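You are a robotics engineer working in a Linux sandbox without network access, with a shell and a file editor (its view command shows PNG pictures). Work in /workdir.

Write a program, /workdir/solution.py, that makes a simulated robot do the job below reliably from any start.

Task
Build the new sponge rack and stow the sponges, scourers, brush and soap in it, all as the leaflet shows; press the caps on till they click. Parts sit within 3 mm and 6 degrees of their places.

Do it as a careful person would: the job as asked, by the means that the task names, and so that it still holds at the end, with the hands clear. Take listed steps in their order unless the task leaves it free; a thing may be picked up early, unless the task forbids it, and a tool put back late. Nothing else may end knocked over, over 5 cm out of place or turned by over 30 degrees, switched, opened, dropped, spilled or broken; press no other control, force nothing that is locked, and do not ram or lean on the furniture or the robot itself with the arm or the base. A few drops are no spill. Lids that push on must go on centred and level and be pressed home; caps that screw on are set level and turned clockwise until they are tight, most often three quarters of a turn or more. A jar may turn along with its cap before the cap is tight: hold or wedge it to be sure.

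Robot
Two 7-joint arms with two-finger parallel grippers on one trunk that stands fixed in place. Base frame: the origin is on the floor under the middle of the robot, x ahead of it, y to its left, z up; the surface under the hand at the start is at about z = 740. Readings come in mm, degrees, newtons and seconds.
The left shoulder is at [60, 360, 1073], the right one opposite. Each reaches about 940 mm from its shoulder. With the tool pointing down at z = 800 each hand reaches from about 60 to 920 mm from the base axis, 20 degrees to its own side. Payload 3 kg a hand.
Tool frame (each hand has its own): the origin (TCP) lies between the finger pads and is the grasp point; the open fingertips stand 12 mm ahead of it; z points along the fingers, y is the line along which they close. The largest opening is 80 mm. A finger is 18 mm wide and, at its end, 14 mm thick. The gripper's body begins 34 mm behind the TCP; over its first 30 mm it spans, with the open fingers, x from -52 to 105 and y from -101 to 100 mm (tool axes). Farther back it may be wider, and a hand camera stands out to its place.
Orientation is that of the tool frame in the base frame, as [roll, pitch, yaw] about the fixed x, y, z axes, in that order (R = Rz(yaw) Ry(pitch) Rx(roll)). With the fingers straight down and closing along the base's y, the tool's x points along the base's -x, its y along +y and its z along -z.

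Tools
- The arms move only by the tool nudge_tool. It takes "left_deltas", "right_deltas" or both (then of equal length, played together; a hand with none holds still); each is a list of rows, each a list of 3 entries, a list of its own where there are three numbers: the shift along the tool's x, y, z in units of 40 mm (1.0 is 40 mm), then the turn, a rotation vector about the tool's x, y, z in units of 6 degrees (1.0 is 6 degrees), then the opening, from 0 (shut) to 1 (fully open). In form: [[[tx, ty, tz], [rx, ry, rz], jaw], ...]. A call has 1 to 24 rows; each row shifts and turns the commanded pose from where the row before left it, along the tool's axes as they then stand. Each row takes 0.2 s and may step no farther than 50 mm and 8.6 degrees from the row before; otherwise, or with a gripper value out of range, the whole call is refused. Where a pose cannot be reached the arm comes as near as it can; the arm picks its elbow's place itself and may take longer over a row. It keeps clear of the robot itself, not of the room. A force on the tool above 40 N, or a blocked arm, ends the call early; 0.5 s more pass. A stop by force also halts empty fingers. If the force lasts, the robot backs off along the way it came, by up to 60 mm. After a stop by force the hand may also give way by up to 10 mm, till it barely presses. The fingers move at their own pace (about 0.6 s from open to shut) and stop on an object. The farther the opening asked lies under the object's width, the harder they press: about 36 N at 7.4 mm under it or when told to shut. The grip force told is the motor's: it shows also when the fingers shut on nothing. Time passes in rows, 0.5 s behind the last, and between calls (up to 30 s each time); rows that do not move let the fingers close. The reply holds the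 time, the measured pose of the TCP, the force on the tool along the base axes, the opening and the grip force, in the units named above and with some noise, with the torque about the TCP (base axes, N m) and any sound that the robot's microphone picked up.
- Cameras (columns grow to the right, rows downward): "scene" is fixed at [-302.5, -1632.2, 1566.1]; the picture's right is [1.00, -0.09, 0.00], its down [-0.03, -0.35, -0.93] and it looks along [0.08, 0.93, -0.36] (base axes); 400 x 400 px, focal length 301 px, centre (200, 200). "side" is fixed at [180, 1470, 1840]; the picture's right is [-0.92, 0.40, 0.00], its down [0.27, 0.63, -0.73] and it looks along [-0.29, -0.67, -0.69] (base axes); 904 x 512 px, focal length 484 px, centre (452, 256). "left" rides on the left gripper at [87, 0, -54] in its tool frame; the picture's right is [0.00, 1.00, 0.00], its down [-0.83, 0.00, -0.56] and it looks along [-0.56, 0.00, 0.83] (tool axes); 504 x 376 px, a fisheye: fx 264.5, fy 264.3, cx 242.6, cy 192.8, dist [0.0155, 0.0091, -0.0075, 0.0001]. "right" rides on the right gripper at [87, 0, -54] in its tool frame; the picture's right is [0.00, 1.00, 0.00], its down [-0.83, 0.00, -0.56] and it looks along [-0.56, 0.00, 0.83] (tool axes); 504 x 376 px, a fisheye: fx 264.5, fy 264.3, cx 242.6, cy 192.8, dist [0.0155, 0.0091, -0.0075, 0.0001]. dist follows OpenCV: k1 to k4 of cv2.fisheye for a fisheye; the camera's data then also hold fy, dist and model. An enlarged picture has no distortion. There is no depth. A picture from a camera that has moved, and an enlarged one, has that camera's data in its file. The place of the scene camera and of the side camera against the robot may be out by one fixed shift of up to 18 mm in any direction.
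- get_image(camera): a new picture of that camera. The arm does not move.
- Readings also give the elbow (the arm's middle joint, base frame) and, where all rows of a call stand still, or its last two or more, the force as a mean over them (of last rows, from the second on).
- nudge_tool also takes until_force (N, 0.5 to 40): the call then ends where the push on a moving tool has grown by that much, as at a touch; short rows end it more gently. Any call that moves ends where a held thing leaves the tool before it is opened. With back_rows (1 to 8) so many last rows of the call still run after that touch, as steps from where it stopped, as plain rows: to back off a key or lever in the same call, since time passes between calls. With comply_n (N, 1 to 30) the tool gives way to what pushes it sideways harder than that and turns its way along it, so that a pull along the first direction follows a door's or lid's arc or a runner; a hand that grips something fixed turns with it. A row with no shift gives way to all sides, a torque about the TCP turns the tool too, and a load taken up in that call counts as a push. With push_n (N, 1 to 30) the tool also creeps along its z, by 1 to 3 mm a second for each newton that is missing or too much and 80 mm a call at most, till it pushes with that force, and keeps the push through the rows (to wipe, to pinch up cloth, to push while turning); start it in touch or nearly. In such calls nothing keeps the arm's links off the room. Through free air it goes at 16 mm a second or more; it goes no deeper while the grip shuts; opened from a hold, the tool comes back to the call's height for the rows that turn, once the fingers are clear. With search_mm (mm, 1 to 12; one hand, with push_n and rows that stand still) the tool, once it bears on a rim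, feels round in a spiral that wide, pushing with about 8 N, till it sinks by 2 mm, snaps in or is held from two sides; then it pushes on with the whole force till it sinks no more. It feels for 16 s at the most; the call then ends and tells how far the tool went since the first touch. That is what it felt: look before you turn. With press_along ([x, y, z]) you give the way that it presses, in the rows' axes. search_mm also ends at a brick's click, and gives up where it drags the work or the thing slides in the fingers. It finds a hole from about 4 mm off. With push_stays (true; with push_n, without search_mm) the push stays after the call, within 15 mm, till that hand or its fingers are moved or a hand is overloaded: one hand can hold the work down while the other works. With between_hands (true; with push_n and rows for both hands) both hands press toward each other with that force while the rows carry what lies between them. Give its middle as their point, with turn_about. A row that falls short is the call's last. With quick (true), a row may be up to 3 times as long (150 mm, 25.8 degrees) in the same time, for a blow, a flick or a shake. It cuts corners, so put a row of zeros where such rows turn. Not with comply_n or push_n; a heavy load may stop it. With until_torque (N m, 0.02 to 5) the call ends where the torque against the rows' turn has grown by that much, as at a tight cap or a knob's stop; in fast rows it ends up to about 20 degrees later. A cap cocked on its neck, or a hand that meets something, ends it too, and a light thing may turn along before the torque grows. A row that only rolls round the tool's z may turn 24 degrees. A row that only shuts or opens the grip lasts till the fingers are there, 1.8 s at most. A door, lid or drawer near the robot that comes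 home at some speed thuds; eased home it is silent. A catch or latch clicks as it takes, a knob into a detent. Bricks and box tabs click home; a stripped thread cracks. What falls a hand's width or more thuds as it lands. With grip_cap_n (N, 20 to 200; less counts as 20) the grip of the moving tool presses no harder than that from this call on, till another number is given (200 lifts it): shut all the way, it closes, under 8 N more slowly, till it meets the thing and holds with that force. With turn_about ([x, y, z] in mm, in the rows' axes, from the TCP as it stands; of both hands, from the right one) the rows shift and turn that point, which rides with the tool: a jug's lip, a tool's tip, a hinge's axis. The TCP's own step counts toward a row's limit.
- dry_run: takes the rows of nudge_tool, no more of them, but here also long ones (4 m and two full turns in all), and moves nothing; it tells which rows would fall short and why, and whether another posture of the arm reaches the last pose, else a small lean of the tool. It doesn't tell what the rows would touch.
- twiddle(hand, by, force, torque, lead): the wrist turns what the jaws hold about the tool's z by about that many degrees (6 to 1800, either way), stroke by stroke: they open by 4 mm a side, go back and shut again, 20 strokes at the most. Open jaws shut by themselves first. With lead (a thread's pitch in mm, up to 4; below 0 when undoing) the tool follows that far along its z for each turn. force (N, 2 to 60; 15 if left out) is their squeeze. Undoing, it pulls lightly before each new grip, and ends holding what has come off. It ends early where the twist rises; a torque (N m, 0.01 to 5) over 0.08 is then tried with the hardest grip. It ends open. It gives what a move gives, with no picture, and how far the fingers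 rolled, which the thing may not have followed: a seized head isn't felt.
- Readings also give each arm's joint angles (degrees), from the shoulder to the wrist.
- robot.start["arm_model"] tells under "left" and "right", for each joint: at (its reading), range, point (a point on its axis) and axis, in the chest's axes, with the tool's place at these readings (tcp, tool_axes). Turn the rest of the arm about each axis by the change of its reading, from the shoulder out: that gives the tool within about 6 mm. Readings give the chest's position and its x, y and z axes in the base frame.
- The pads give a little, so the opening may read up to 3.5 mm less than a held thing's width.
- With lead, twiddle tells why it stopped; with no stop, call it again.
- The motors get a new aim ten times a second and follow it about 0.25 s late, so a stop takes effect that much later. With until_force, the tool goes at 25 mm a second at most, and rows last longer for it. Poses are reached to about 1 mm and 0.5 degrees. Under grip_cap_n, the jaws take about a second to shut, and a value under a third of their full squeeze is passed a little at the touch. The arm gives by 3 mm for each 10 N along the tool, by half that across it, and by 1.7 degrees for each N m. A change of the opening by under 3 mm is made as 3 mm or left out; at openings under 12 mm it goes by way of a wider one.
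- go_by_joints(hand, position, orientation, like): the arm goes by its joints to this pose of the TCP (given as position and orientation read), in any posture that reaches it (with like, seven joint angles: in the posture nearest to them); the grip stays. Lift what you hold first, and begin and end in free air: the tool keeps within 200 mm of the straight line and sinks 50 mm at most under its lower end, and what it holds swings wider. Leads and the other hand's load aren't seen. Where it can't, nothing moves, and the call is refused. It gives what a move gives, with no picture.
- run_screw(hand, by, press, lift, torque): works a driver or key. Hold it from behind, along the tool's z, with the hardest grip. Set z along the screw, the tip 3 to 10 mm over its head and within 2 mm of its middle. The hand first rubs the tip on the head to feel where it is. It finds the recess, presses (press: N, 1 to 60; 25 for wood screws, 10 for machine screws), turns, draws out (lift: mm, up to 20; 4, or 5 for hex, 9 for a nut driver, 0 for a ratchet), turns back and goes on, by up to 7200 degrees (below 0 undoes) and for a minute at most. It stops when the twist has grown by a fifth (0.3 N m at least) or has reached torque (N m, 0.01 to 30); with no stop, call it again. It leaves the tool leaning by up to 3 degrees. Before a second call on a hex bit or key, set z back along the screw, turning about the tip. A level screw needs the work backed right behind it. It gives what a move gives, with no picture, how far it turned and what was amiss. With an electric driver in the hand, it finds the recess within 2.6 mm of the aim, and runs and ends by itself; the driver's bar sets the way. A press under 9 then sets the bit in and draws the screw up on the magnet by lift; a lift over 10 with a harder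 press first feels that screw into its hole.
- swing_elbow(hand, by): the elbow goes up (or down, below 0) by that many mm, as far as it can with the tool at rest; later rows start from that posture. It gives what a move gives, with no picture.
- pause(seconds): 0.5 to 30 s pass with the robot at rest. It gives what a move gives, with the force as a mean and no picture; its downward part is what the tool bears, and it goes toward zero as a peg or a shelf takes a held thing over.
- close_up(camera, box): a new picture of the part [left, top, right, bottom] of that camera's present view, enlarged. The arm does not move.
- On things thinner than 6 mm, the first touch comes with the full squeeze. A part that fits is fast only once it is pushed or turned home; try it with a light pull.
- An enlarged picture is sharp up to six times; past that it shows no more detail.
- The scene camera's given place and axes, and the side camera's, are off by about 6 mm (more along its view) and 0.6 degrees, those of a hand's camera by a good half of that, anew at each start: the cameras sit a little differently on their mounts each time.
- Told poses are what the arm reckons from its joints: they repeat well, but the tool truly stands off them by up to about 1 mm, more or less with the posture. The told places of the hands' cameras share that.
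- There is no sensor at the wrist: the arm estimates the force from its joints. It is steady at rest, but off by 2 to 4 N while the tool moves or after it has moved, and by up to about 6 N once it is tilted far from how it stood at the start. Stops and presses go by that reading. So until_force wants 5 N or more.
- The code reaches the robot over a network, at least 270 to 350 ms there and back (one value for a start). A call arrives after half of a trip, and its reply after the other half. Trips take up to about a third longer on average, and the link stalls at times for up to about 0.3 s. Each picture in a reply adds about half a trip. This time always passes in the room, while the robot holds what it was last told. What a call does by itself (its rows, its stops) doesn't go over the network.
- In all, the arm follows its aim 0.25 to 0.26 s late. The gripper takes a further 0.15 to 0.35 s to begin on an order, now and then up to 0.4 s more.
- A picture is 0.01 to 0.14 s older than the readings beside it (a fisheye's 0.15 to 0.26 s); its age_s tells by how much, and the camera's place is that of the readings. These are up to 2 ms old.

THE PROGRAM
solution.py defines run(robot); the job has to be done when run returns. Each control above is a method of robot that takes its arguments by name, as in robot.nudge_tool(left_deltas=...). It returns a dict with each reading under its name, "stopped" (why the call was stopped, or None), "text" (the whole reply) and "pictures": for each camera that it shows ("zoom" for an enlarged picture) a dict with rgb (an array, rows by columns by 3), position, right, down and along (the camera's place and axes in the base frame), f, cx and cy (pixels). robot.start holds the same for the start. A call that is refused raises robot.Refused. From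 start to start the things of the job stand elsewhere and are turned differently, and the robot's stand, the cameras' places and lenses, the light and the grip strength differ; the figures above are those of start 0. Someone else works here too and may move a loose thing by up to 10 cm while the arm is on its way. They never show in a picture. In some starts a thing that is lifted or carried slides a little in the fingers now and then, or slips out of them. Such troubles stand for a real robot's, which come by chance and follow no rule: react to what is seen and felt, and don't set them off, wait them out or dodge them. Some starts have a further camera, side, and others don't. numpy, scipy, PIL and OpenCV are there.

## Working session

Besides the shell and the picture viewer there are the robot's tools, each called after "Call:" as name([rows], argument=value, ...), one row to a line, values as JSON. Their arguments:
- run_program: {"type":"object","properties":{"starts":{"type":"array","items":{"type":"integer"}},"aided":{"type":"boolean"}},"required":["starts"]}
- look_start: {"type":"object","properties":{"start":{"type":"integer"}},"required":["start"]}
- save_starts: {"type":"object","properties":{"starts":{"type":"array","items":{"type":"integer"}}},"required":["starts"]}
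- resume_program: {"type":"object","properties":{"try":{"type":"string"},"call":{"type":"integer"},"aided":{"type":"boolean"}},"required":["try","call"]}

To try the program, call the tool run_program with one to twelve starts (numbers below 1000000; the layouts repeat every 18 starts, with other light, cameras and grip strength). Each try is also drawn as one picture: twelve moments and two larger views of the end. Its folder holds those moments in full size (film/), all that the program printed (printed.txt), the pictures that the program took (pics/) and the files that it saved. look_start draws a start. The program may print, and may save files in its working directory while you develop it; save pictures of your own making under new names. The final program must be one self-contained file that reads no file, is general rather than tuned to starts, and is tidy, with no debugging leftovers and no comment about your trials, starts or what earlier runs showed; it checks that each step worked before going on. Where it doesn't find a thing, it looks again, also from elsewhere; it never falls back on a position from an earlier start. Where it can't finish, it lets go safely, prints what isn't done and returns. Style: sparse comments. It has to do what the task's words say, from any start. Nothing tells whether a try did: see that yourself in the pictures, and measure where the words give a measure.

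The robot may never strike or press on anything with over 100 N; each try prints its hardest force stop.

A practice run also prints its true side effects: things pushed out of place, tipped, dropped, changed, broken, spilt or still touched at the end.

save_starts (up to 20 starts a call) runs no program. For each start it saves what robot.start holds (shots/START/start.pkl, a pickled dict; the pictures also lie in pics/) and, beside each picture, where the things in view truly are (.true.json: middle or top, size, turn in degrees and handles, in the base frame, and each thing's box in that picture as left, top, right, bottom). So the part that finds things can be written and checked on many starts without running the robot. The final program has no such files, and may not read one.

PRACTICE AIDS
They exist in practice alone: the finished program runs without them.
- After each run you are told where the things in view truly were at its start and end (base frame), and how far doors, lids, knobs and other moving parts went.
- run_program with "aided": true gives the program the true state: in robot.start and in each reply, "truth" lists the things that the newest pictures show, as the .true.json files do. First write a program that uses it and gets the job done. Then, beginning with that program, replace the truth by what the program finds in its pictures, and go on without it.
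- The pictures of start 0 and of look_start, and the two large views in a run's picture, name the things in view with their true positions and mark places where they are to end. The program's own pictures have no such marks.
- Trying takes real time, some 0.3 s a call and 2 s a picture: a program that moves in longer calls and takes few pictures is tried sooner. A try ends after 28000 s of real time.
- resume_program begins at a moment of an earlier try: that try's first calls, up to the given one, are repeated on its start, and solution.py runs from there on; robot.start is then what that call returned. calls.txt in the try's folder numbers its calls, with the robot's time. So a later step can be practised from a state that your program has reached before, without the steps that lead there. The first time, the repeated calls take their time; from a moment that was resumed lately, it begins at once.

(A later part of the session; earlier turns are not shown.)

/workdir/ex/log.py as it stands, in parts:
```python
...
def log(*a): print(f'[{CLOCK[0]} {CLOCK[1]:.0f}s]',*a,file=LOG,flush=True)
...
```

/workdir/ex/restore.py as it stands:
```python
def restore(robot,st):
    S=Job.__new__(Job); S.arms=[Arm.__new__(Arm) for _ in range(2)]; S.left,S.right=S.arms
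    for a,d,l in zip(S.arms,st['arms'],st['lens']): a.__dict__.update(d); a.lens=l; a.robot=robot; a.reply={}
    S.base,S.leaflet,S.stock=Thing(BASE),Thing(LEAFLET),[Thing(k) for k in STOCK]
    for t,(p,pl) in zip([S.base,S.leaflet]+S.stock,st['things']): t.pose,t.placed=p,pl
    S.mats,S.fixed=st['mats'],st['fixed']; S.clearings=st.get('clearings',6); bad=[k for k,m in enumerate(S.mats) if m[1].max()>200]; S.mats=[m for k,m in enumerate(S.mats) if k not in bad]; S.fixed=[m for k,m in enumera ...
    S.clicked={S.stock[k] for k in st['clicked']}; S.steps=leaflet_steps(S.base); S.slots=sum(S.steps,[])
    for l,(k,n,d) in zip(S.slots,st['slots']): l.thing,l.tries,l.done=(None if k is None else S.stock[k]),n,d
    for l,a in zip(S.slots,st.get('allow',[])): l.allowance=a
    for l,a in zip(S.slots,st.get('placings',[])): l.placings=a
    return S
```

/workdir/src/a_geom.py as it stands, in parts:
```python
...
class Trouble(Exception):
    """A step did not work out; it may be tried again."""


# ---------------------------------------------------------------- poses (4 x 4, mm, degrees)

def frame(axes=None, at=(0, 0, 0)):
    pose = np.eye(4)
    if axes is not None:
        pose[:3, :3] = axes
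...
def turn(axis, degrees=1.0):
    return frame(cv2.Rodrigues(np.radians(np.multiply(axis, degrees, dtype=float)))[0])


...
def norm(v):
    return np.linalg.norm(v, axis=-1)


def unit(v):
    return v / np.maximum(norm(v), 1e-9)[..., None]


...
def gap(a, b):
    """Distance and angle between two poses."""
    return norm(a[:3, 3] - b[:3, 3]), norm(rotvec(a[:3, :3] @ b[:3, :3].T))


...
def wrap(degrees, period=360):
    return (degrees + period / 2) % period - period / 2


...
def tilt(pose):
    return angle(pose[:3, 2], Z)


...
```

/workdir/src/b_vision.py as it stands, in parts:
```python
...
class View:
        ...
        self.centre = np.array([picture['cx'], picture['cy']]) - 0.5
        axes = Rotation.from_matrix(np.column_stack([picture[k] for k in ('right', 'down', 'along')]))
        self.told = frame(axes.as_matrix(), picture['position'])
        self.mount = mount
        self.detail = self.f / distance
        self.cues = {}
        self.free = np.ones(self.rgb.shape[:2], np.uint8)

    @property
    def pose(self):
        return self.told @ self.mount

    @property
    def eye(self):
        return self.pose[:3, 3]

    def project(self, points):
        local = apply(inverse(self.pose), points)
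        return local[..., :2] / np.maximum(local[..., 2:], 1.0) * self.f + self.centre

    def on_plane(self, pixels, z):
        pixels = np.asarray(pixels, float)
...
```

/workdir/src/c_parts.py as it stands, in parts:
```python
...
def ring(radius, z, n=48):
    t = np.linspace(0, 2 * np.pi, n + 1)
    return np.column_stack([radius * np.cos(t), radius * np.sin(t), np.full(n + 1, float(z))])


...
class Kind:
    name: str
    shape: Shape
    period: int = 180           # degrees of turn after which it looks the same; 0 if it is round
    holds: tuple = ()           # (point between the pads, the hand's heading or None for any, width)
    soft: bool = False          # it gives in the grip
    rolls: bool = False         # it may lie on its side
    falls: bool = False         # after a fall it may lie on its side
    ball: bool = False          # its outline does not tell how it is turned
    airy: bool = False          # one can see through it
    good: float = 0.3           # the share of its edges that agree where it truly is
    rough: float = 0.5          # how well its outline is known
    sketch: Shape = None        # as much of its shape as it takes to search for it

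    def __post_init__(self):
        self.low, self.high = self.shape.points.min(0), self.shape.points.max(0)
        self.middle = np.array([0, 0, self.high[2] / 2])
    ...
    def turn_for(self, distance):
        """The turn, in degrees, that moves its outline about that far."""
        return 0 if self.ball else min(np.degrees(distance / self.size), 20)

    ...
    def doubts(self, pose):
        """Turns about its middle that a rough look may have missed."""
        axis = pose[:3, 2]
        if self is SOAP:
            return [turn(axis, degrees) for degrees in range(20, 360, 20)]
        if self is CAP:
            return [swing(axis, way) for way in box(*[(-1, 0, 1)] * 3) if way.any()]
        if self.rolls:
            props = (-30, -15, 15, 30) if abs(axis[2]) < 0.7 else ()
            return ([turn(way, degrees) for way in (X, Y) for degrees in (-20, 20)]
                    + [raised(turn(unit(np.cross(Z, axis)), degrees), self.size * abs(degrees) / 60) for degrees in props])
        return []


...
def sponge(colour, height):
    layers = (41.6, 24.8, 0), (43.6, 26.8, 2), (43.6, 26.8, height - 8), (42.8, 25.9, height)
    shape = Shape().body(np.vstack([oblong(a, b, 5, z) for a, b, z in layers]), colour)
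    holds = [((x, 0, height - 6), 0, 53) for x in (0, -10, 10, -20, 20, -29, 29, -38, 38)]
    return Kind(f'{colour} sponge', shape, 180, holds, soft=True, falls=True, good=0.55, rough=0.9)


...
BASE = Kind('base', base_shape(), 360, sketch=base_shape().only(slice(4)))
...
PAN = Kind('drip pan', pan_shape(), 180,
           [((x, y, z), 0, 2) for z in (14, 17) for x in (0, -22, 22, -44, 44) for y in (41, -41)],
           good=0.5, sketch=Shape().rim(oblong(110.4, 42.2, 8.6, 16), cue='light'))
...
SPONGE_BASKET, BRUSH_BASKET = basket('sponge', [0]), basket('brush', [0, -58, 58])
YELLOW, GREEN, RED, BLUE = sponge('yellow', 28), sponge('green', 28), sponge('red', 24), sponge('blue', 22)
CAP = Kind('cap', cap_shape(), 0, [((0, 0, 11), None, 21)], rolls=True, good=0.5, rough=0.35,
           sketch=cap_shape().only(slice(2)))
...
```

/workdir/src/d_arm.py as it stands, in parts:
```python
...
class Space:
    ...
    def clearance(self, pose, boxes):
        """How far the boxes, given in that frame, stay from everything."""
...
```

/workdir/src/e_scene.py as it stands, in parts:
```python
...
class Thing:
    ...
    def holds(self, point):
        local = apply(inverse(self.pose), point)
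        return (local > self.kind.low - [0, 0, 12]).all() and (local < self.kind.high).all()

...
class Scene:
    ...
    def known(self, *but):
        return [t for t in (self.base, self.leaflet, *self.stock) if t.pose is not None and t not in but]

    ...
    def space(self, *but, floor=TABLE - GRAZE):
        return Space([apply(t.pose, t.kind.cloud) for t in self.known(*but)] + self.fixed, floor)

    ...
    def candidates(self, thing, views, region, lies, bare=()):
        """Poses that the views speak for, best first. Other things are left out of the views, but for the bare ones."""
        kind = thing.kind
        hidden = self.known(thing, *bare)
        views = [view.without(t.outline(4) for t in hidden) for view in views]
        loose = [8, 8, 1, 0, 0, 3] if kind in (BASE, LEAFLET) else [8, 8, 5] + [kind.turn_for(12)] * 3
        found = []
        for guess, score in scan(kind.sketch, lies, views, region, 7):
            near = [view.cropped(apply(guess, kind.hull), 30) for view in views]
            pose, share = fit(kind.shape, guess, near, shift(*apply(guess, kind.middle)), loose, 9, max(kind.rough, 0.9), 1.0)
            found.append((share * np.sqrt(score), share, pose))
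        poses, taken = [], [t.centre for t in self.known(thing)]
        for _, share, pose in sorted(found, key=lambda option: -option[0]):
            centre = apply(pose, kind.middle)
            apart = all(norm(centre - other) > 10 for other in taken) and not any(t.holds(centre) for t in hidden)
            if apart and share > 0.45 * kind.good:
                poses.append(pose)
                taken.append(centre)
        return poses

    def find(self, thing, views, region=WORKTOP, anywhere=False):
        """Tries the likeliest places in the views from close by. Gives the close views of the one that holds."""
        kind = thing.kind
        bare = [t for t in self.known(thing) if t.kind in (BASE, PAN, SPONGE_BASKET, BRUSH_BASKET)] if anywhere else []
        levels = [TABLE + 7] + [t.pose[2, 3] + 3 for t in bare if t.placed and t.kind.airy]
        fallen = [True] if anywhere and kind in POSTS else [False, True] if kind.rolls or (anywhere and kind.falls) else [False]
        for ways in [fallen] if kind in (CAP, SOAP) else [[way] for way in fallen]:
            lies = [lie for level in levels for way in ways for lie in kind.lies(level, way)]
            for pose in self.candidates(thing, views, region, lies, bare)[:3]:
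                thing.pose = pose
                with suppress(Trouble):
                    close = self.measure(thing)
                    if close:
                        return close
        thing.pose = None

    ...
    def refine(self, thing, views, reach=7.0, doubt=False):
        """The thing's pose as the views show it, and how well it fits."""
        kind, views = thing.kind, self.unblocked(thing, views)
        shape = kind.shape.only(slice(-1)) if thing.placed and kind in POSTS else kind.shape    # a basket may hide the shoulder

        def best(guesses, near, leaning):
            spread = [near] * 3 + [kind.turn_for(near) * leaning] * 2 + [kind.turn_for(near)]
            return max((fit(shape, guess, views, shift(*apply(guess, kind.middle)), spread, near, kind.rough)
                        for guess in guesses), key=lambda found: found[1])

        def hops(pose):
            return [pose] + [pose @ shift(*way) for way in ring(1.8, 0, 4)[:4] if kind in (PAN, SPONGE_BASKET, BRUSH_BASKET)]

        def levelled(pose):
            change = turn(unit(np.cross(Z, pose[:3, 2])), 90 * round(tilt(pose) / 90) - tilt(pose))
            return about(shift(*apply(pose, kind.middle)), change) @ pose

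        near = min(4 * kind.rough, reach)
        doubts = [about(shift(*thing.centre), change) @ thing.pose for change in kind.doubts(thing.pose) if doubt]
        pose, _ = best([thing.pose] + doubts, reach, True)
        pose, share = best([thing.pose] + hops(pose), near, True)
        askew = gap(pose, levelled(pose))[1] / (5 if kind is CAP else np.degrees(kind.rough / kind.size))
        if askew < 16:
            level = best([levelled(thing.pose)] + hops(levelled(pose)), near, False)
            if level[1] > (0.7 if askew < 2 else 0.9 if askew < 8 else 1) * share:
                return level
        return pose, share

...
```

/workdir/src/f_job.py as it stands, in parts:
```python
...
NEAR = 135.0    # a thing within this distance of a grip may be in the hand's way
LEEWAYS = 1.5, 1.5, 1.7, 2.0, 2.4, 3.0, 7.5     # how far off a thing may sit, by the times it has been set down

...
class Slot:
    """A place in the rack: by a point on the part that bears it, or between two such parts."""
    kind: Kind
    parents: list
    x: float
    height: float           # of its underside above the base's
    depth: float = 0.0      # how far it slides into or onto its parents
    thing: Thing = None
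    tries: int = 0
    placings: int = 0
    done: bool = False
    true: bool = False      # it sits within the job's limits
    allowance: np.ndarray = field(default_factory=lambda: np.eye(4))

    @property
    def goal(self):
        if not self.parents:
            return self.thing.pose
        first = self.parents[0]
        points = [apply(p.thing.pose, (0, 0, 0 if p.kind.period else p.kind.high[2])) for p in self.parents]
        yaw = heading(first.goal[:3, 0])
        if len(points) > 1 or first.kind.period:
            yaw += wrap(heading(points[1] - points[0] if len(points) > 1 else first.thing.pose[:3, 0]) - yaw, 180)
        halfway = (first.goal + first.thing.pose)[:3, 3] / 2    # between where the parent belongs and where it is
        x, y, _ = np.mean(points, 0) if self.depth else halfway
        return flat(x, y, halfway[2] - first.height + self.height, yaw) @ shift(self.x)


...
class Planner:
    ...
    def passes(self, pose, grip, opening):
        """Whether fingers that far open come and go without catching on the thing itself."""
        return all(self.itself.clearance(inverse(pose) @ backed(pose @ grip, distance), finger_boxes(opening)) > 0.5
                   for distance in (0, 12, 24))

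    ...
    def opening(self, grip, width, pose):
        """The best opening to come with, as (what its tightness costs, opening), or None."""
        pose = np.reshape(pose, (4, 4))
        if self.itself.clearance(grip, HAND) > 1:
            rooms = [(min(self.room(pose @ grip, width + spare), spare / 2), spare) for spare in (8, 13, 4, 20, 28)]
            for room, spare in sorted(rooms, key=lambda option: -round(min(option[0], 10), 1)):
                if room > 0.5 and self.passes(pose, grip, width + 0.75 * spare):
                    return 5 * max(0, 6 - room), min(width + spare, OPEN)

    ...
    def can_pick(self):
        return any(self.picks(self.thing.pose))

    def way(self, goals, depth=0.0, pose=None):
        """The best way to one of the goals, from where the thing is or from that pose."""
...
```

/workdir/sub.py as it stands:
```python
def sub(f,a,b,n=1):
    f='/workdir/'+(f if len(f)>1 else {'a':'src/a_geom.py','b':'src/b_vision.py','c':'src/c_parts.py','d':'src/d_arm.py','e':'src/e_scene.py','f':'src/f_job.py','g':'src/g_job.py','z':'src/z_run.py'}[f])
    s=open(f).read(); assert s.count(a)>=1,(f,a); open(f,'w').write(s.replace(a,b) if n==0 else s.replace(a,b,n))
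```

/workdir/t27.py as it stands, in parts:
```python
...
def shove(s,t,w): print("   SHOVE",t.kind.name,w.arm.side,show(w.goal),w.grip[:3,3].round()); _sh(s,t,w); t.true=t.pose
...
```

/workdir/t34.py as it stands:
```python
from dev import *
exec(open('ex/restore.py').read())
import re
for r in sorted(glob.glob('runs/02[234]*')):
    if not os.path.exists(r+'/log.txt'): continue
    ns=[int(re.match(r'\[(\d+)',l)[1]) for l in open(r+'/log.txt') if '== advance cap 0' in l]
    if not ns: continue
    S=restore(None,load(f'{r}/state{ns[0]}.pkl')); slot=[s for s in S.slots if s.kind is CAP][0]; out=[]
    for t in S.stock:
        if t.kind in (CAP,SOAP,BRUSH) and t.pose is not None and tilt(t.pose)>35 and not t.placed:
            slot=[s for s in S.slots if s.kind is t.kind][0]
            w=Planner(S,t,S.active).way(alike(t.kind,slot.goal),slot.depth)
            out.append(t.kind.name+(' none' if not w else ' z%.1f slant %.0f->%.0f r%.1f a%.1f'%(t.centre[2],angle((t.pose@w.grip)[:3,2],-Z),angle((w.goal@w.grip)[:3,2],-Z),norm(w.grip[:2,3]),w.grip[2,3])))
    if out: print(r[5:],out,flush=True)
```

```bash
cd /workdir && cat src/g_job.py src/z_run.py; cat sub.py build.py; cat ex/log.py ex/e5.py
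```

```text
# ---------------------------------------------------------------- the job

@dataclass
class Hold:
    """A thing in a hand: where it came from, and what the gripper read on taking it."""
    thing: Thing
    way: Way
    origin: np.ndarray
    width: float
    squeeze: float


class Job(Scene):
    def __init__(self, robot):
        super().__init__(robot)
        self.steps = leaflet_steps(self.base)
        self.slots = sum(self.steps, [])
        self.hold = None
        self.clicked = set()
        self.clearings = 6

    def options(self, things, slot, arm):
        """How to get on with the slot, best first, as (thing to move, its way or None, whether that ends in the slot)."""
        goals = alike(slot.kind, slot.allowance @ slot.goal)
        planners = {thing: Planner(self, thing, arm) for thing in things}
        for thing in things:
            yield thing, planners[thing].way(goals, slot.depth), True
        for thing in things:
            yield thing, planners[thing].detour(goals, slot.depth), False
        for thing in things:
            near = [t for t in self.loose() if t is not thing and t.kind not in POSTS
                    and min(norm((t.centre - at)[:2]) for at in (thing.centre, goals[0][:3, 3])) < NEAR + t.kind.size]
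            near.sort(key=lambda t: norm(t.centre - thing.centre) - 2 * t.centre[2])
            stuck = not planners[thing].can_pick()
            for hindrances in [[t] for t in near] + [near]:
                if hindrances is near:
                    yield thing, planners[thing].shove(goals, slot.depth), False
                planner = Planner(self, thing, arm, self.space(thing, *hindrances))
                if planner.can_pick() if stuck else planner.way(goals, slot.depth):
                    for other in hindrances:
                        yield other, Planner(self, other, arm).aside(thing.centre, goals[0][:3, 3]), False
        for thing in things:
            planner = Planner(self, thing, arm, daring=2.0)
            yield thing, planner.way(goals, slot.depth), True
            yield thing, planner.detour(goals, slot.depth), False

    def plan(self, things, slot, arm):
        for thing, way, final in self.options(things, slot, arm):
            if way:
                way.final = final
                return thing, way
        return None, None

    def prepare(self, things, slot):
        """Chooses what to move and how, by fresh measurements. Gives the thing, its way and close views of it."""
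        self.glance(things[0].centre, slot.goal[:3, 3])
        arm, views = self.active, {}
        while True:
            thing, way = self.plan(things, slot, arm)
            if thing in views:
                return thing, way, views[thing]
            thing = thing or next((t for t in things if t not in views), None)
            if not thing:
                raise Trouble(f'no hand can bring the {slot.kind.name} to its place')
            arm = way.arm if way else self.nearest(thing.centre)
            for parent in () if views else slot.parents:
                if not self.measure(parent.thing, arm) and slot is self.slots[0]:
                    self.search(self.base)
            views[thing] = self.locate(thing, arm)

    def confirm(self, thing, views, reach):
        pose, share = self.refine(thing, views, reach)
        if share < thing.kind.good * 0.6:
            raise Trouble(f'the {thing.kind.name} is no longer where it was')
        thing.pose = pose

    def descend(self, arm, goal, opening):
        """Comes to the goal from above all loose things, feeling its way down."""
        high = overhead(goal)
        if self.space().room(high, arm.width) < 10:
            arm.grip(opening)
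        self.travel(arm, high)
        arm.grip(opening)
        if not arm.feel(goal, 8, 5) and gap(arm.pose, goal)[0] > 5:
            arm.go(high)
            raise Trouble(f'the {arm.side} hand met something on its way down')

    def pick(self, thing, way, views):
        arm, kind = way.arm, thing.kind
        above = np.clip(34 - apply(inverse(way.grip), kind.hull)[:, 2].min(), LIFT, 70)
        thing.attempts.append((arm, thing.pose @ way.grip))
        self.use(arm)
        self.descend(arm, backed(thing.pose @ way.grip, above), way.opening)
        if not Planner(self, thing, arm).carries(way, thing.pose @ way.grip, way.goal @ way.grip, arm.joints):
            raise Trouble(f'the {arm.side} arm stands badly for carrying the {kind.name}')
        view = arm.look(thing.outline())
        self.confirm(thing, [view], 2.0)
        self.confirm(thing, views + [view], 3.0)
        tool = thing.pose @ way.grip
        arm.go(backed(tool, above))
        arm.feel(tool, stride=4)
        if gap(arm.pose, tool)[0] > (2.5 if arm.reply['stopped'] else 3.5):
            raise Trouble(f'the fingers do not get down to the {kind.name}')
        pose, share = fit(kind.shape, thing.pose, [arm.look(thing.outline())], shift(*thing.centre),
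                          [1.5, 1.5, 0.3, 0, 0, 1], 5, max(kind.rough, 0.8), 0.2)
        off = apply(inverse(arm.pose) @ pose @ way.grip, 3 * Z) - 3 * Z
        if share < kind.good * 0.4 or norm(off) > 4:
            raise Trouble(f'the {kind.name} is not between the fingers')
        shut = way.width - (19 if kind.soft else 12)
        arm.grip(shut, 20)
        if not max(way.width - (28 if kind.soft else 4), 1) < arm.width < way.width + 3 or arm.squeeze < 1:
            arm.grip(way.opening)
            raise Trouble(f'the fingers have no proper hold of the {kind.name}')
        way.grip = way.grip @ shift(-off[0], 0, -off[2])
        self.hold, thing.placed = Hold(thing, way, arm.pose @ inverse(way.grip), arm.width, arm.squeeze), False
        lifted = raised(arm.aim, LIFT)
        arm.follow([raised(arm.aim, 4)], 2)
        arm.grip(shut, 20 if kind.soft else 200)
        arm.go(lifted, stride=8)

    def shove(self, thing, way):
        arm = way.arm
        self.use(arm)
        self.descend(arm, thing.pose @ way.grip, 0)
        arm.feel(way.goal @ way.grip, 10, 4)
        thing.pose = shift(*(arm.pose - thing.pose @ way.grip)[:2, 3]) @ thing.pose
        arm.go(raised(arm.aim, 50), stride=8)
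        arm.grip(OPEN)

    def holding(self):
        arm = self.hold.way.arm
        return arm.width > 0.5 * self.hold.width and arm.squeeze > 0.25 * self.hold.squeeze

    def check_grip(self, touched=False):
        """Looks how the thing hangs in the hand: it may have slid down, or swung in the fingers."""
        thing, way = self.hold.thing, self.hold.way
        arm, kind = way.arm, thing.kind
        if not self.holding():
            raise Trouble(f'the {kind.name} has slipped out')
        thing.pose = before = arm.pose @ inverse(way.grip)
        view = arm.look(thing.outline(), 20)
        shape = kind.shape.squeezed(way.grip[:3, 1], arm.width / way.width) if kind.soft else kind.shape
        centre = arm.pose @ swing(Z, unit(arm.pose[2, :3] * [1, 0, 1]))

        def tried(drop, lean, sliding, swinging):
            guess = about(centre, shift(z=-drop) @ turn(Y, lean)) @ before
            spread = [kind.soft or angle(view.eye - thing.centre, Z) < 35, 0.3, sliding, 0.5, swinging, 0.5]
            pose, share = fit(shape, guess, [view], centre, spread, 2.5, max(kind.rough, 0.6), 0.15)
            return share * (1 - 0.006 * drop) / (1.15 if drop or lean else 1), pose

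        drops = np.arange(0, np.clip(thing.outline()[:, 2].max() - arm.pose[2, 3] + 6, 4, 30), 3)
        swung, post = kind.turn_for(3), kind in POSTS    # a post's lean hardly shows, and only a touch causes one
        found = [tried(drop, 0, 1, 0 if post else swung / 3) for drop in drops]
        if post and touched:
            found += [tried(0, k * swung / 2, 0, 1) for k in range(-4, 5)]
        elif swung and not post and (touched or max(share for share, _ in found) < kind.good):
            found += [tried(drop, k * swung, 1, swung / 2) for drop in drops[:3] for k in (-2, -1, 1, 2)]
        share, pose = max(found, key=lambda option: option[0])
        if share < 0.15:
            raise Trouble(f'the {kind.name} does not hang in the hand as it should')
        if norm(apply(pose, kind.hull) - apply(before, kind.hull)).max() > 1.5 + 2 * kind.rough:
            thing.pose, way.grip = pose, inverse(pose) @ arm.pose

    def carry(self, arm, goal, space, load):
        """Takes a load to the goal, low over the table for as much of the way as is clear."""
        level = frame(arm.aim[:3, :3], [*goal[:2, 3], arm.aim[2, 3]])
        low = list(itertools.takewhile(lambda pose: space.room(pose, arm.width, load) > 20, sweep(arm.aim, level, arm.shoulder)))
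        joints = space.trace(arm, arm.joints, low) if low and goal[2, 3] > level[2, 3] + 40 else None
        route = joints is not None and space.route(arm, low[-1], joints, goal, arm.width, load)
        if route:
            arm.go(*low, *route[0])
        else:
            self.travel(arm, goal, space, load)

    def place(self, thing, way):
        arm, kind, depth = way.arm, thing.kind, way.depth
        space = self.space(thing)
        self.check_grip()
        self.carry(arm, raised(way.goal @ way.grip, depth + HOVER), space, (kind, way.grip))
        arm.heard = ''
        for aside in np.zeros(3), *ring(1.3 if depth else 2, 0, 4)[:4]:
            self.check_grip(aside.any())
            tool = shift(*aside) @ way.goal @ way.grip
            if space.room(tool, way.parting) < -3:
                raise Trouble(f'the {kind.name} has slid too far in the fingers')
            arm.go(raised(tool, depth + HOVER - 5))
            if self.lower(arm, tool, depth) or not self.holding():
                thing.pose = arm.pose @ inverse(way.grip)
                return self.release(arm, way.parting)
            arm.go(raised(tool, depth + HOVER), stride=8)
        raise Trouble(f'the {kind.name} does not go down into its place')

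    def lower(self, arm, tool, depth):
        """Feels the held thing down into place, past light touches; tells whether it got there."""
        if arm.feel(raised(tool, depth + 6), stride=4):
            goal = arm.aim @ inverse(arm.pose) @ raised(tool, -2 if depth else -0.5)
            for force in (8, 12, 12) if depth > 15 else (7,):
                before = arm.pose[2, 3]
                if arm.feel(goal, force, 2.5) or (arm.pose - tool)[2, 3] < 3 or arm.pose[2, 3] > before - 1:
                    break
        return (arm.pose - tool)[2, 3] < np.clip(0.6 * depth, 4.5, 10) and arm.width < self.hold.width + 2

    def release(self, arm, opening):
        arm.grip(opening)
        self.hold = None
        arm.feel(backed(arm.aim, 20), 10, 5)
        arm.go(backed(arm.aim, 45))
        arm.grip(OPEN)

    def press(self, cap):
        """Presses a cap home with the shut fingertips, until it clicks."""
        top = apply(cap.pose, (0, 0, CAP.high[2] + 12))
        space = self.space(cap)
        tools = [(arm, tool_down(top, yaw)) for arm in (self.active, self.other(self.active)) for yaw in range(-180, 180, 15)]
        tools.sort(key=lambda option: gap(option[0].aim, option[1])[1] + 500 * (option[0] is not self.active))
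        arm, tool = next(((arm, tool) for arm, tool in tools if space.room(tool, 0) > 8
                          and space.route(arm, arm.aim, arm.joints, raised(tool, 30), OPEN)
                          and arm.posture(raised(tool, -25)) is not None), (None, None))
        if not arm:
            raise Trouble('no hand can press the cap')
        self.use(arm)
        self.travel(arm, raised(tool, 30))
        arm.grip(0)
        arm.heard = ''
        arm.go(raised(tool, 6), stride=8)
        for force in 18, 28, 35:
            arm.feel(raised(tool, -28), force, 1.5)
            arm.go(raised(tool, 6), stride=8)
            if clicks(arm.heard):
                self.clicked.add(cap)
                break
        arm.go(raised(tool, 45))
        arm.grip(OPEN)

    def put_back(self):
        """Sets the held thing down where it came from, or else where the hand is."""
        thing, way = self.hold.thing, self.hold.way
        with suppress(Trouble):
            self.travel(way.arm, raised(self.hold.origin @ way.grip, LIFT), self.space(thing), (thing.kind, way.grip))
        lowest = apply(way.arm.pose @ inverse(way.grip), thing.kind.hull)[:, 2].min()
        way.arm.feel(raised(way.arm.aim, max(TABLE, apply(self.hold.origin, thing.kind.hull)[:, 2].min()) - lowest), stride=3)
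        thing.pose = way.arm.pose @ inverse(way.grip)
        self.release(way.arm, way.opening)

    def recover(self):
        """After a mishap: brings back what the hand holds, or finds what fell, and gets the hand clear."""
        hold, arm = self.hold, self.active
        if hold and self.holding():
            return self.put_back()
        if hold:
            self.hold, hold.thing.pose = None, arm.pose @ inverse(hold.way.grip)
            self.doubt()
        if self.space().room(arm.aim, OPEN) < 10:
            if arm.squeeze > 1 and arm.width > 1:
                arm.grip(arm.width + 8)
            arm.go(backed(arm.aim, 45), stride=8)
        if arm.jaw < OPEN:
            arm.grip(OPEN)
        if hold:
            self.search(hold.thing)

    def doubt(self):
        """Has the things looked at again that lie on top in the rack."""
        placed = [slot for slot in self.slots if slot.done]
        for slot in placed:
            above = [other.thing for other in placed if other.height > slot.height]
            spots = [slot.thing.centre * [1, 1, 0] + thing.centre * Z for thing in above]
            slot.done = any(thing.holds(spot) or slot.thing.holds(thing.centre * [1, 1, 0] + slot.thing.centre * Z)
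                            for thing, spot in zip(above, spots))

    def sits(self, slot, leeway=3.0):
        aside, high, turned = miss(slot.kind, slot.thing.pose, slot.goal)
        slack = max(leeway / 3, 0.85)
        return norm(aside) < leeway and high < (5 if slot.kind.soft else 3.8) * slack and turned < 6 * slack

    def make_room(self):
        """Moves a thing away that the finished rack would keep the hands from; tells whether there was one."""
        rack = apply(self.base.pose, box(np.arange(-145, 146, 5), np.linspace(-48, 48, 13), np.arange(30, 181, 10)))
        for thing in self.loose():
            if thing.kind not in POSTS and norm(rack - thing.centre).min() < 130 and not thing.kind.airy:
                space = Space([self.space(*self.loose()).points, rack])
                if not Planner(self, thing, self.active, space, -1.5).can_pick():
                    views = self.locate(thing)
                    way = Planner(self, thing, self.active).aside(*apply(self.base.pose, box((-PITCH, 0, PITCH), (0,), (0,))))
                    if way:
                        self.pick(thing, way, views)
                        self.place(thing, way)
                        return True
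        return False

    def advance(self, slot):
        """Takes a step nearer to having the slot filled, or finds that it is."""
        if slot.thing and slot.thing.placed:
            self.locate(slot.thing, self.active)
            if self.sits(slot, max(LEEWAYS[min(slot.placings, 6)], 2.6 * bool(slot.depth))) or slot.thing in self.clicked:
                slot.thing.placed = True
                if slot.kind is CAP and slot.thing not in self.clicked:
                    self.press(slot.thing)
                slot.done, slot.placings, slot.true = True, max(slot.placings, 4), self.sits(slot)
                return
            aside = miss(slot.kind, slot.thing.pose, slot.goal)[0]
            slot.allowance = shift(*-0.35 * aside * (norm(aside) < 6 and not slot.depth))
        slot.tries += 1
        things = [slot.thing] if slot.thing else [t for t in self.stock if t.kind is slot.kind and all(s.thing is not t for s in self.slots)]
        for thing in things:
            if thing.pose is None:
                self.search(thing)
        things.sort(key=lambda t: t.centre[1] * np.sign(self.base.centre[1] - slot.goal[1, 3]) * (-1) ** (slot.tries // 3))
        thing, way, views = self.prepare(things, slot)
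        if not way.width:
            return self.shove(thing, way)
        self.pick(thing, way, views)
        if thing in things:
            slot.thing = thing
        self.place(thing, way)
        thing.placed, thing.attempts = way.final, []
        slot.placings += way.final
        if way.final and clicks(way.arm.heard):
            self.clicked.add(thing)

    def finish(self):
        for attempt in range(3):
            try:
                self.take_stock()
                break
            except Trouble as trouble:
                if attempt == 2:
                    raise
                print(f'{trouble}; looking again')
                self.rearrange(self.active, self.active.aim)
        self.work()
        self.doubt()
        self.work()

    def leave(self):
        """Puts down what a hand still holds and takes both hands away."""
        with suppress(Trouble):
            self.recover()
        for arm in sorted(self.arms, key=lambda arm: arm is not self.active):
            self.park(arm)

    def report(self):
        faults = [f'the {slot.kind.name} is not in the rack' if not slot.done else
                  'a cap has not clicked' if slot.kind is CAP and slot.thing not in self.clicked else
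                  None if slot.true else f'the {slot.kind.name} sits off its place' for slot in self.slots]
        print('Not done: ' + '; '.join(filter(None, faults)) if any(faults) else 'The rack is built and filled.')

    def work(self):
        """Goes through the leaflet's steps; a slot that gives trouble waits for the others of its step."""
        mishaps = dict.fromkeys(self.slots, 0)
        while not all(slot.done for slot in self.slots):
            step = next(step for step in self.steps if not all(slot.done for slot in step))
            slot = min((slot for slot in step if not slot.done), key=lambda slot: (not slot.thing, mishaps[slot]))
            if slot.tries + mishaps[slot] > 22:
                raise Trouble(f'the {slot.kind.name} will not go into its place')
            try:
                self.recover()
                if step is self.steps[1] and self.clearings:
                    self.clearings -= 1
                    self.clearings *= self.make_room()
                else:
                    self.advance(slot)
            except Trouble as trouble:
                print(f'{trouble}; trying again')
                mishaps[slot] += 1


def clicks(sounds):
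    return 'snap' in sounds or 'click' in sounds



def run(robot):
    job = Job(robot)
    for stage in job.finish, job.leave:
        try:
            stage()
        except Exception as reason:
            print(f'Cannot go on: {reason}')
    job.report()
def sub(f,a,b,n=1):
    f='/workdir/'+(f if len(f)>1 else {'a':'src/a_geom.py','b':'src/b_vision.py','c':'src/c_parts.py','d':'src/d_arm.py','e':'src/e_scene.py','f':'src/f_job.py','g':'src/g_job.py','z':'src/z_run.py'}[f])
    s=open(f).read(); assert s.count(a)>=1,(f,a); open(f,'w').write(s.replace(a,b) if n==0 else s.replace(a,b,n))
import glob,sys
src=''.join(open(f).read() for f in sorted(glob.glob('/workdir/src/[a-y]_*.py')))
src+=''.join(open(f).read() for f in (sys.argv[1:] or ['/workdir/src/z_run.py']))
open('/workdir/solution.py','w').write(src); compile(src,'s','exec')
import pickle, time, traceback
from PIL import Image
LOG=open('log.txt','w'); JLOG=open('joints.txt','w'); TRUTH=[None]; SHOTS=[]; CLOCK=[0,0]
def log(*a): print(f'[{CLOCK[0]} {CLOCK[1]:.0f}s]',*a,file=LOG,flush=True)
def show(p): return np.round([*p[:3,3],heading(p[:3,0]),angle(p[:3,2],Z)],1).tolist()
def pack(v):
    d=dict(v.__dict__); d['cues']={}; d['rgb']=cv2.imencode('.png',v.rgb)[1]; d['free']=cv2.imencode('.png',v.free)[1]; return d
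def draw(view,items,label='',spacing=4):
    im=np.clip(255*(view.rgb/230.)**0.8,0,255).astype(np.uint8)
    for shape,pose in items:
        P=apply(pose,shape.points)
        for a,b,s,cue,n in shape.edges(view,pose,spacing):
            for u in view.project(P[a]+(P[b]-P[a])*s[:,None]): im[int(np.clip(round(u[1]),0,im.shape[0]-1)),int(np.clip(round(u[0]),0,im.shape[1]-1))]=(255,0,60)
    cv2.putText(im,label,(3,14),0,.5,(255,255,0)); return im
def snap(views,kind,pose,label,guess=None):
    n=len(SHOTS); SHOTS.append(label)
    Image.fromarray(np.hstack([draw(v,[(kind.shape,pose)],f'{n} {label}') for v in views])).save(f'f{n:03d}.jpg',quality=88)
    pickle.dump((kind.name,pose,guess,[pack(v) for v in views]),open(f'f{n:03d}.pkl','wb'))
    if TRUTH[0]: pickle.dump(TRUTH[0],open(f't{n:03d}.pkl','wb'))
    return n
def wrap_method(cls,name,after=None,before=None):
    old=getattr(cls,name)
    def new(*a,**k):
        if before: before(*a,**k)
        t=time.process_time()
        try: r=old(*a,**k)
        except Exception as e:
            if not isinstance(e,Trouble) and not getattr(e,'told',0): log('FAILED',traceback.format_exc())
            if not getattr(e,'told',0): log('TROUBLE in',name,e); e.told=1
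            raise
        if after: after(r,time.process_time()-t,*a,**k)
        return r
    setattr(cls,name,new)
class Spy:
    def __init__(s,robot): s.r=robot; s.start=robot.start; s.Refused=robot.Refused
    def __getattr__(s,n):
        def f(**k):
            r=getattr(s.r,n)(**k); CLOCK[0]+=1; CLOCK[1]=r.get('time_s',CLOCK[1])
            side='left' if 'left_deltas' in k or k.get('hand')=='left' else 'right'
            extra={a:b for a,b in r.items() if not a.startswith(('left','right','chest')) and 'times;' not in a and 'so far' not in a and 'stopped in' not in a and a not in('text','pictures','truth','time_s','stopped','taken')}
            if n!='close_up': print(CLOCK[0],n,side,r.get(side+'_position'),r.get(side+'_orientation'),r.get(side+'_joint angles'),r.get(side+'_force'),r.get(side+'_width'),r.get(side+'_grasp_force'),file=JLOG,flush=True)
            if 'truth' in r and n=='close_up': TRUTH[:]=[r['truth']]
            if r.get('stopped') or extra: log('  ',side,str(r['stopped'])[8:80],extra or '',r.get(side+'_position'),r.get(side+'_force'),r.get(side+'_width'))
            return r
        return f
DEPTH=[0]
def inner(*a,**k): DEPTH[0]+=1
def _refine(r,t,s,thing,views,*a,**k):
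    DEPTH[0]-=1
    log(' refine',thing.kind.name,show(r[0]),'%.2f'%r[1],np.round(apply(r[0],thing.kind.middle)-thing.centre,1).tolist(),'f%d'%snap(views,thing.kind,r[0],thing.kind.name,thing.pose))
wrap_method(Scene,'refine',_refine,inner)
def _cand(r,t,s,thing,*a,**k):
    DEPTH[0]-=1; log(' cand',thing.kind.name,[show(p) for p in r[:3]],'%.0fs'%t)
wrap_method(Scene,'candidates',_cand,inner)
_fit=fit; FITS=[]
def fit(shape,pose,views,*a,**k):
    r=_fit(shape,pose,views,*a,**k); FITS.append((shape,views if len(views)<2 else None,r)); del FITS[:-60]
    if not DEPTH[0]:
        kind=[k for k in STOCK+[BASE,LEAFLET] if k.shape is shape]
        if not kind: log(' fit other %.2f'%r[1]); return r
        kind=kind[0]
        log(' fit',kind.name,'%.2f'%r[1],np.round(apply(r[0],kind.middle)-apply(pose,kind.middle),1).tolist(),rotvec(r[0]@inverse(pose)).round(1).tolist(),'f%d'%snap(views,kind,r[0],kind.name+' fit',pose))
    return r
_cg=Job.check_grip
def check_grip(s,*a):
    h=s.hold; before=h.way.arm.pose@inverse(h.way.grip); DEPTH[0]+=1; FITS.clear(); kind=h.thing.kind
    try: _cg(s,*a)
    finally:
        DEPTH[0]-=1
        if FITS:
            p=max((r for _,_,r in FITS),key=lambda r:r[1])[0]; sh=[r[1] for _,_,r in FITS if r[0] is h.thing.pose] or [FITS[0][2][1]]; p=FITS[0][2][0] if h.thing.pose is not None and gap(h.thing.pose,before)[0]<1e-6 else h.thing.pose; k=copy.copy(kind); k.shape=FITS[0][0]
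            if TRUTH[0]:
                T=TRUTH[0]['things'] if isinstance(TRUTH[0],dict) else TRUTH[0]
                t=min(T,key=lambda t:norm(np.array(t['centre'])-h.thing.centre)); a=h.way.arm
                log('  TRUE',t['name'],'in tool',apply(inverse(a.pose),t['centre']).round(1).tolist(),'est',apply(inverse(a.pose),h.thing.centre).round(1).tolist(),t.get('yaw'),t.get('tilt'))
            log(' grip' if gap(h.thing.pose,before)[0]<1e-6 else ' grip SLID',kind.name,np.round(sh,2),'best %.2f'%max(r[1] for _,_,r in FITS),np.round(apply(p,kind.middle)-apply(before,kind.middle),1).tolist(),rotvec(p@inverse(before)).round(1).tolist(),'f%d'%snap(FITS[0][1],k,p,kind.name+' grip',before))
Job.check_grip=check_grip
def _plan(r,t,s,*a):
    thing,w=r
    if not w: return log('NO plan %.0fs'%t)
    T=thing.pose@w.grip; P=w.goal@w.grip
    log('plan',thing.kind.name,w.arm.side,'' if w.final else 'DETOUR','slant %.0f->%.0f'%(angle(T[:3,2],-Z),angle(P[:3,2],-Z)),'yaw %.0f->%.0f'%(heading(T[:3,1])-90,heading(P[:3,1])-90),'grip',w.grip[:3,3].round().tolist(),'open',w.opening,w.parting,'goal',show(w.goal),'%.1fs'%t)
wrap_method(Job,'plan',_plan)
wrap_method(Job,'pick',lambda r,t,s,thing,w,*a:log('picked width',w.arm.width,w.arm.squeeze))
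wrap_method(Job,'release',None,lambda s,arm,*a:log('release',arm.force,'width',arm.width,'thing',show(s.hold.thing.pose) if s.hold else ''))
wrap_method(Job,'make_room',lambda r,t,s:log('make_room',r)); wrap_method(Job,'recover'); wrap_method(Job,'finish'); wrap_method(Job,'leave'); wrap_method(Scene,'measure'); wrap_method(Scene,'rearrange',lambda r,t,s,a,g:log('rearranged',a.side,a.joints.round().tolist()),lambda s,a,g:log('rearrange',a.side,a.joints.round().tolist()))
wrap_method(Job,'press',lambda r,t,s,cap:log('PRESSED',cap in s.clicked))
def state(s):
    return dict(things=[(t.pose,t.placed) for t in [s.base,s.leaflet]+s.stock],mats=s.mats,fixed=s.fixed,clicked=[s.stock.index(t) for t in s.clicked],
      allow=[l.allowance for l in s.slots],slots=[(s.stock.index(l.thing) if l.thing else None,l.tries,l.done) for l in s.slots],active=s.active.side,placings=[l.placings for l in s.slots],clearings=s.clearings,
      arms=[{k:v for k,v in a.__dict__.items() if k not in('robot','reply','lens')} for a in s.arms],lens=[{k:v for k,v in a.lens.items() if k!='rgb'} for a in s.arms],clock=CLOCK[0])
def _adv(s,slot):
    log('== advance',slot.kind.name,slot.tries); pickle.dump(state(s),open('state%d.pkl'%CLOCK[0],'wb'))
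wrap_method(Job,'advance',None,_adv)
wrap_method(Scene,'search',None,lambda s,t:log('SEARCH',t.kind.name))
def _sits(r,t,s,slot,*a):
    if not a: return
    o,h,a=miss(slot.kind,slot.thing.pose,slot.goal); log('SITS' if r else 'MISS',slot.kind.name,o[:2].round(1).tolist(),round(h,1),round(a,1))
wrap_method(Job,'sits',_sits)
wrap_method(Scene,'calibrate',lambda r,t,s,arm,*a:log('cal',arm.side,r[0].round(1).tolist(),'%.2f'%r[1]))
SURVEYS=[]
def _survey(r,t,s,*a):
    pickle.dump(dict(views=[pack(v) for v in r]),open('survey%s.pkl'%(len(SURVEYS) or ''),'wb')); SURVEYS.append(0)
wrap_method(Scene,'survey',_survey)
def _stock(r,t,s):
    d=pickle.load(open('survey.pkl','rb')); d.update(things=[(t.kind.name,t.pose) for t in s.known()],mats=s.mats); pickle.dump(d,open('survey.pkl','wb'))
    log('STOCK',[(t.kind.name,show(t.pose)) for t in s.known()],'mats',[(show(p),h.round().tolist()) for p,h in s.mats],'cpu %.0f'%time.process_time())
wrap_method(Scene,'take_stock',_stock)
_run=run
def run(robot): _run(Spy(robot)); log('END cpu %.0f'%time.process_time(),'MB',__import__('resource').getrusage(0).ru_maxrss//1024)
```

```bash
cd /workdir && python build.py && cat t36.py; cat dev.py | head -60; cat t27.py; ls; ls tries 2>/dev/null | tail -30; df -h /workdir | tail -1
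```

```text
from dev import *
import re
R=[]
for r in sorted(glob.glob('runs/019*')+glob.glob('runs/02*')):
    if not os.path.exists(r+'/log.txt'): continue
    for l in open(r+'/log.txt'):
        m=re.search(r'refine scourer \[.*?\] (\d\.\d\d) .* f(\d+)$',l)
        if not m: continue
        n=int(m[2]); name,pose,_,views=load(f'{r}/f{n:03d}.pkl')
        if len(views)!=2 or not os.path.exists(f'{r}/t{n:03d}.pkl'): continue
        T=load(f'{r}/t{n:03d}.pkl'); T=T['things'] if isinstance(T,dict) else T; mid=apply(pose,SCOURER.middle)
        t=[t for t in T if 'scourer' in t['name'] and norm(np.array(t['centre'])-mid)<8]
        if t and ((t[0].get('tilt') or 0)>5 or n%5==0): R.append((r[6:].replace('_start','_'),n,pose,views,t[0]))
pickle.dump(R,open('/tmp/sc.pkl','wb'))
k=SCOURER; out=[]
for r,n,pose,views,t in R:
    views=[unpack(v) for v in views]; c=shift(*apply(pose,k.middle))
    p0,s0=fit(k.shape,pose,views,c,[4,4,4,0,0,0],6,1.5)
    p1,s1=max((fit(k.shape,about(c,turn(w))@pose,views,c,[4,4,4,15,15,15],6,1.5) for w in [np.zeros(3),*ring(35,0,6)[:6]]),key=lambda f:f[1])
    out.append((t.get('tilt') or 0,round(tilt(p1)),round(s0,2),round(s1,2),r,n,(apply(p0,k.middle)-t['centre']).round().astype(int).tolist(),(apply(p1,k.middle)-t['centre']).round().astype(int).tolist()))
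out.sort()
F=np.array([o[1:4] for o in out if o[0]<=5],float); print('flat',len(F),np.percentile(F[:,0],[50,90,100]),np.percentile(F[:,1]/F[:,2],[0,5,20,50]))
for o in out:
    if o[0]>5: print(str(o).replace('np.float64',''))
import glob,pickle,json,os,sys,time
for _f in sorted(glob.glob('/workdir/src/[a-y]_*.py')): exec(compile(open(_f).read(),_f,'exec'))
from PIL import Image
np.set_printoptions(suppress=True,linewidth=200)
def load(f): return pickle.load(open(f,'rb'))
def tile(ims,out='v/a.png',cols=4,scale=1):
    ims=[cv2.resize(i,None,fx=scale,fy=scale,interpolation=cv2.INTER_AREA) for i in ims]
    w=max(i.shape[1] for i in ims);h=max(i.shape[0] for i in ims)
    M=np.zeros((h*((len(ims)+cols-1)//cols),w*cols,3),np.uint8)
    for k,i in enumerate(ims): M[(k//cols)*h:(k//cols)*h+i.shape[0],(k%cols)*w:(k%cols)*w+i.shape[1]]=i
    Image.fromarray(M).save(out)
def draw(view,items,label='',spacing=4):
    im=np.clip(255*(view.rgb/230.)**0.8,0,255).astype(np.uint8)
    for shape,pose in items:
        P=apply(pose,shape.points)
        for a,b,s,cue,n in shape.edges(view,pose,spacing):
            for u in view.project(P[a]+(P[b]-P[a])*s[:,None]): im[int(np.clip(round(u[1]),0,im.shape[0]-1)),int(np.clip(round(u[0]),0,im.shape[1]-1))]=(255,0,60)
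    cv2.putText(im,label,(3,14),0,.5,(255,255,0)); return im
def show(p): return np.round([*p[:3,3],heading(p[:3,0]),angle(p[:3,2],Z)],1).tolist()
def truth(s):
    things={}
    for f in glob.glob(f'/workdir/shots/{s}/pics/*.true.json'):
        for t in json.load(open(f))['things']: things[(t['name'],tuple(t['centre']))]=t
    return list(things.values())
def unpack(d):
    v=View.__new__(View); v.__dict__.update(d); v.cues={}
    if v.rgb.ndim<3: v.rgb=cv2.imdecode(v.rgb,1); v.free=cv2.imdecode(v.free,0)
    return v
KINDS={k.name:k for k in STOCK+[BASE,LEAFLET]}
import sys
exec(open('sim.py').read().split("if __name__")[0])
VERBOSE[0]=1
run,n,upto=sys.argv[1],sys.argv[2],int(sys.argv[3])
first_state=lambda r: load(f'runs/{r}/state{n}.pkl')
def edit(S):
    S.steps=S.steps[:upto]; S.slots=sum(S.steps,[])
    for l in S.slots: l.tries=0
    S.fixed=[apply(p,box(*(np.linspace(-h,h,int(h/2.5)) for h in half+4),(0,))) for p,half in S.mats]+S.fixed[len(S.mats):]
_sh=Job.shove
def shove(s,t,w): print("   SHOVE",t.kind.name,w.arm.side,show(w.goal),w.grip[:3,3].round()); _sh(s,t,w); t.true=t.pose
Job.shove=shove
simulate(run,0,edit)
M0L.npy
base_x.py
build.py
dev.py
err.py
ex
gd.py
ge.py
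ge2.py
ge3.py
j.sh
lg.sh
mc.py
mcv.py
mem.log
mont.py
moves.py
p.py
p2.py
pics
rect.py
res.py
runs
sh.py
shares.py
shots
sim.py
sits.py
slides.py
solution.py
src
src_old
start0
sub.py
t1.py
t10.py
t11.py
t12.py
t13.py
t14.py
t15.py
t16.py
t17.py
t18.py
t2.py
t20.py
t21.py
t22.py
t23.py
t24.py
t25.py
t26.py
t27.py
t28.py
t29.py
t3.py
t30.py
t31.py
t32.py
t33.py
t34.py
t35.py
t36.py
t4.py
t5.py
t6.py
t7.py
t8.py
t9.py
tm.py
tr.py
v
/dev/vda        252G   12G   70G  15% /
```

```bash
cd /workdir && cat > p.py <<'EOF'
from sub import sub
sub('a','''    """A step did not work out; it may be tried again."""
''','''    """A step did not work out; it may be tried again."""
    weight = 1


class Impasse(Trouble):
    """Trying again is unlikely to help."""
    weight = 6
''')
sub('c','''        if self is CAP:
            return [swing''','''        if self.ball:
            return [turn(way) for way in ring(35, 0, 6)[:6]]
        if self is CAP:
            return [swing''')
sub('c',"# its outline does not tell how it is turned","# its outline hardly tells how it is turned")
sub('c',"""YELLOW, GREEN, RED, BLUE = sponge(""","""TRAYS = PAN, SPONGE_BASKET, BRUSH_BASKET
YELLOW, GREEN, RED, BLUE = sponge(""")
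sub('e',"poses, taken = [], [t.centre for t in self.known(thing)]","poses, taken = [], [t.centre for t in self.known(thing, self.base)]")
sub('e',"""        bare = [t for t in self.known(thing) if t.kind in (BASE, PAN, SPONGE_BASKET, BRUSH_BASKET)] if anywhere else []
""","""        bare = [t for t in self.known(thing) if anywhere and (t is self.base or t.kind in TRAYS and (t.placed or kind not in TRAYS))]
""")
sub('e',"""                    if close:
                        return close
""","""                    if close and not any(t.holds(thing.centre) for t in self.known(thing, *bare)):
                        return close
""")
sub('e',"""                return close
        raise Trouble(f'the {thing.kind.name} is not to be found')""","""                return close
        raise Impasse(f'the {thing.kind.name} is not to be found')""")
sub('e',"""            spread = [near] * 3 + [kind.turn_for(near) * leaning] * 2 + [kind.turn_for(near)]
""","""            turning = 15 * doubt if kind.ball else kind.turn_for(near)
            spread = [near] * 3 + [turning * leaning] * 2 + [turning]
""")
sub('e',"if kind in (PAN, SPONGE_BASKET, BRUSH_BASKET)]","if kind in TRAYS]")
sub('e',"""            change = turn(unit(np.cross(Z, pose[:3, 2])), 90 * round(tilt(pose) / 90) - tilt(pose))
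""","""            change = turn(unit(np.cross(Z, pose[:3, 2])), -wrap(tilt(pose), 180 if kind.ball else 90))
""")
sub('e',"""        askew = gap(pose, levelled(pose))[1] / (5 if kind is CAP else np.degrees(kind.rough / kind.size))
        if askew < 16:
""","""        askew = 4 if kind.ball else gap(pose, levelled(pose))[1] / (5 if kind is CAP else np.degrees(kind.rough / kind.size))
        if askew < 16 and (doubt or not kind.ball):
""")
sub('f',"LEEWAYS = 1.5, 1.5, 1.7, 2.0, 2.4, 3.0, 7.5     # how far off a thing may sit, by the times it has been set down",
 "LEEWAYS = 1.7, 1.7, 1.8, 2.0, 2.4, 3.0, 7.5     # how far off a thing may sit, by the efforts to set it right")
sub('f',"    placings: int = 0\n","    efforts: int = 0\n")
sub('g',"placings","efforts",0)
sub('f',"""    @property
    def goal(self):""","""    @property
    def guided(self):
        return self.depth > 0 or self.kind is PAN

    @property
    def goal(self):""")
sub('f',"""                if room > 0.5 and self.passes(pose, grip, width + 0.75 * spare):
""","""                jaws = np.array([((-9, 9), np.array([-0.5, 0.5]) * (width + spare), (-34, 12))])
                if room > 0.5 and self.space.clearance(pose @ grip, jaws) > -2 and self.passes(pose, grip, width + 0.75 * spare):
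""")
sub('g',"raise Trouble(f'no hand can bring","raise Impasse(f'no hand can bring")
sub('g',"""                if planner.can_pick() if stuck else planner.way(goals, slot.depth):
""","""                freed = planner.can_pick() if stuck else planner.way(goals, slot.depth)
                if freed or hindrances is near and planner.shove(goals, slot.depth):
""")
sub('g',"np.clip(0.6 * depth, 4.5, 10) and arm.width < self.hold.width + 2","np.clip(0.6 * depth, 7.5 if self.hold.thing.kind.ball else 4.5, 10) and arm.width < self.hold.width + 2")
sub('g',"""        slack = max(leeway / 3, 0.85)
        return norm(aside) < leeway and""","""        slack = max(leeway / 3, 0.92 if slot.guided else 0.85)
        return norm(aside) < max(leeway, 4 * slot.guided) and""")
sub('g',"max(LEEWAYS[min(slot.efforts, 6)], 2.6 * bool(slot.depth))","LEEWAYS[min(slot.efforts, 6)]")
sub('g',"""                mishaps[slot] += 1
""","""                mishaps[slot] += trouble.weight
                slot.efforts += trouble.weight * bool(slot.thing and slot.thing.placed)
""")
sub('ex/log.py',"l.placings","l.efforts")
EOF
python p.py; grep -n placings ex/*.py sim.py res.py t27.py t34.py; sed -i 's/l\.placings/l.efforts/g' ex/restore.py sim.py; python build.py ex/log.py src/z_run.py ex/e5.py; timeout 500 python -u t27.py 025_start41 $(ls runs/025_start41/state*.pkl | sed 's/.*state//; s/.pkl//' | sort -n | head -1) 9 | tail -30
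```

```text
ex/log.py:90:      allow=[l.allowance for l in s.slots],slots=[(s.stock.index(l.thing) if l.thing else None,l.tries,l.done) for l in s.slots],active=s.active.side,placings=[l.efforts for l in s.slots],clearings=s.clearings,
ex/restore.py:10:    for l,a in zip(S.slots,st.get('placings',[])): l.placings=a
   drip pan left  slant 0->0 open +13 room 3.4/6.0 part +6 grip [0.0, 41.0, 17.0]Traceback (most recent call last):
  File "/workdir/t27.py", line 13, in <module>
    simulate(run,0,edit)
    ~~~~~~~~^^^^^^^^^^^^
  File "<string>", line 62, in simulate
  File "/workdir/src/g_job.py", line 363, in work
    self.advance(slot)
    ~~~~~~~~~~~~^^^^^^
  File "/workdir/src/g_job.py", line 310, in advance
    thing, way, views = self.prepare(things, slot)
                        ~~~~~~~~~~~~^^^^^^^^^^^^^^
  File "/workdir/src/g_job.py", line 70, in prepare
    views[thing] = self.locate(thing, arm)
                   ~~~~~~~~~~~^^^^^^^^^^^^
  File "/workdir/src/e_scene.py", line 368, in locate
    return (thing.pose is not None and self.measure(thing, arm)) or self.search(thing)
                                       ~~~~~~~~~~~~^^^^^^^^^^^^
  File "/workdir/src/e_scene.py", line 361, in measure
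    if thing.kind in POSTS and not thing.placed and min(prominence(thing.kind.shape, pose, view) for view in views) < 0.19:
                                                    ~~~^^^^^^^^^^^^^^^^^^^^^^^^^^^^^^^^^^^^^^^^^^^^^^^^^^^^^^^^^^^^
  File "/workdir/src/e_scene.py", line 361, in <genexpr>
    if thing.kind in POSTS and not thing.placed and min(prominence(thing.kind.shape, pose, view) for view in views) < 0.19:
                                                        ~~~~~~~~~~^^^^^^^^^^^^^^^^^^^^^^^^^^^^^^
  File "/workdir/src/b_vision.py", line 311, in prominence
    poses = [pose] + [shift(*view.pose[:3, :3] @ way) @ pose for way in ring(3.5, 0, 5)[:5]]
                             ^^^^^^^^^
AttributeError: 'types.SimpleNamespace' object has no attribute 'pose'
```

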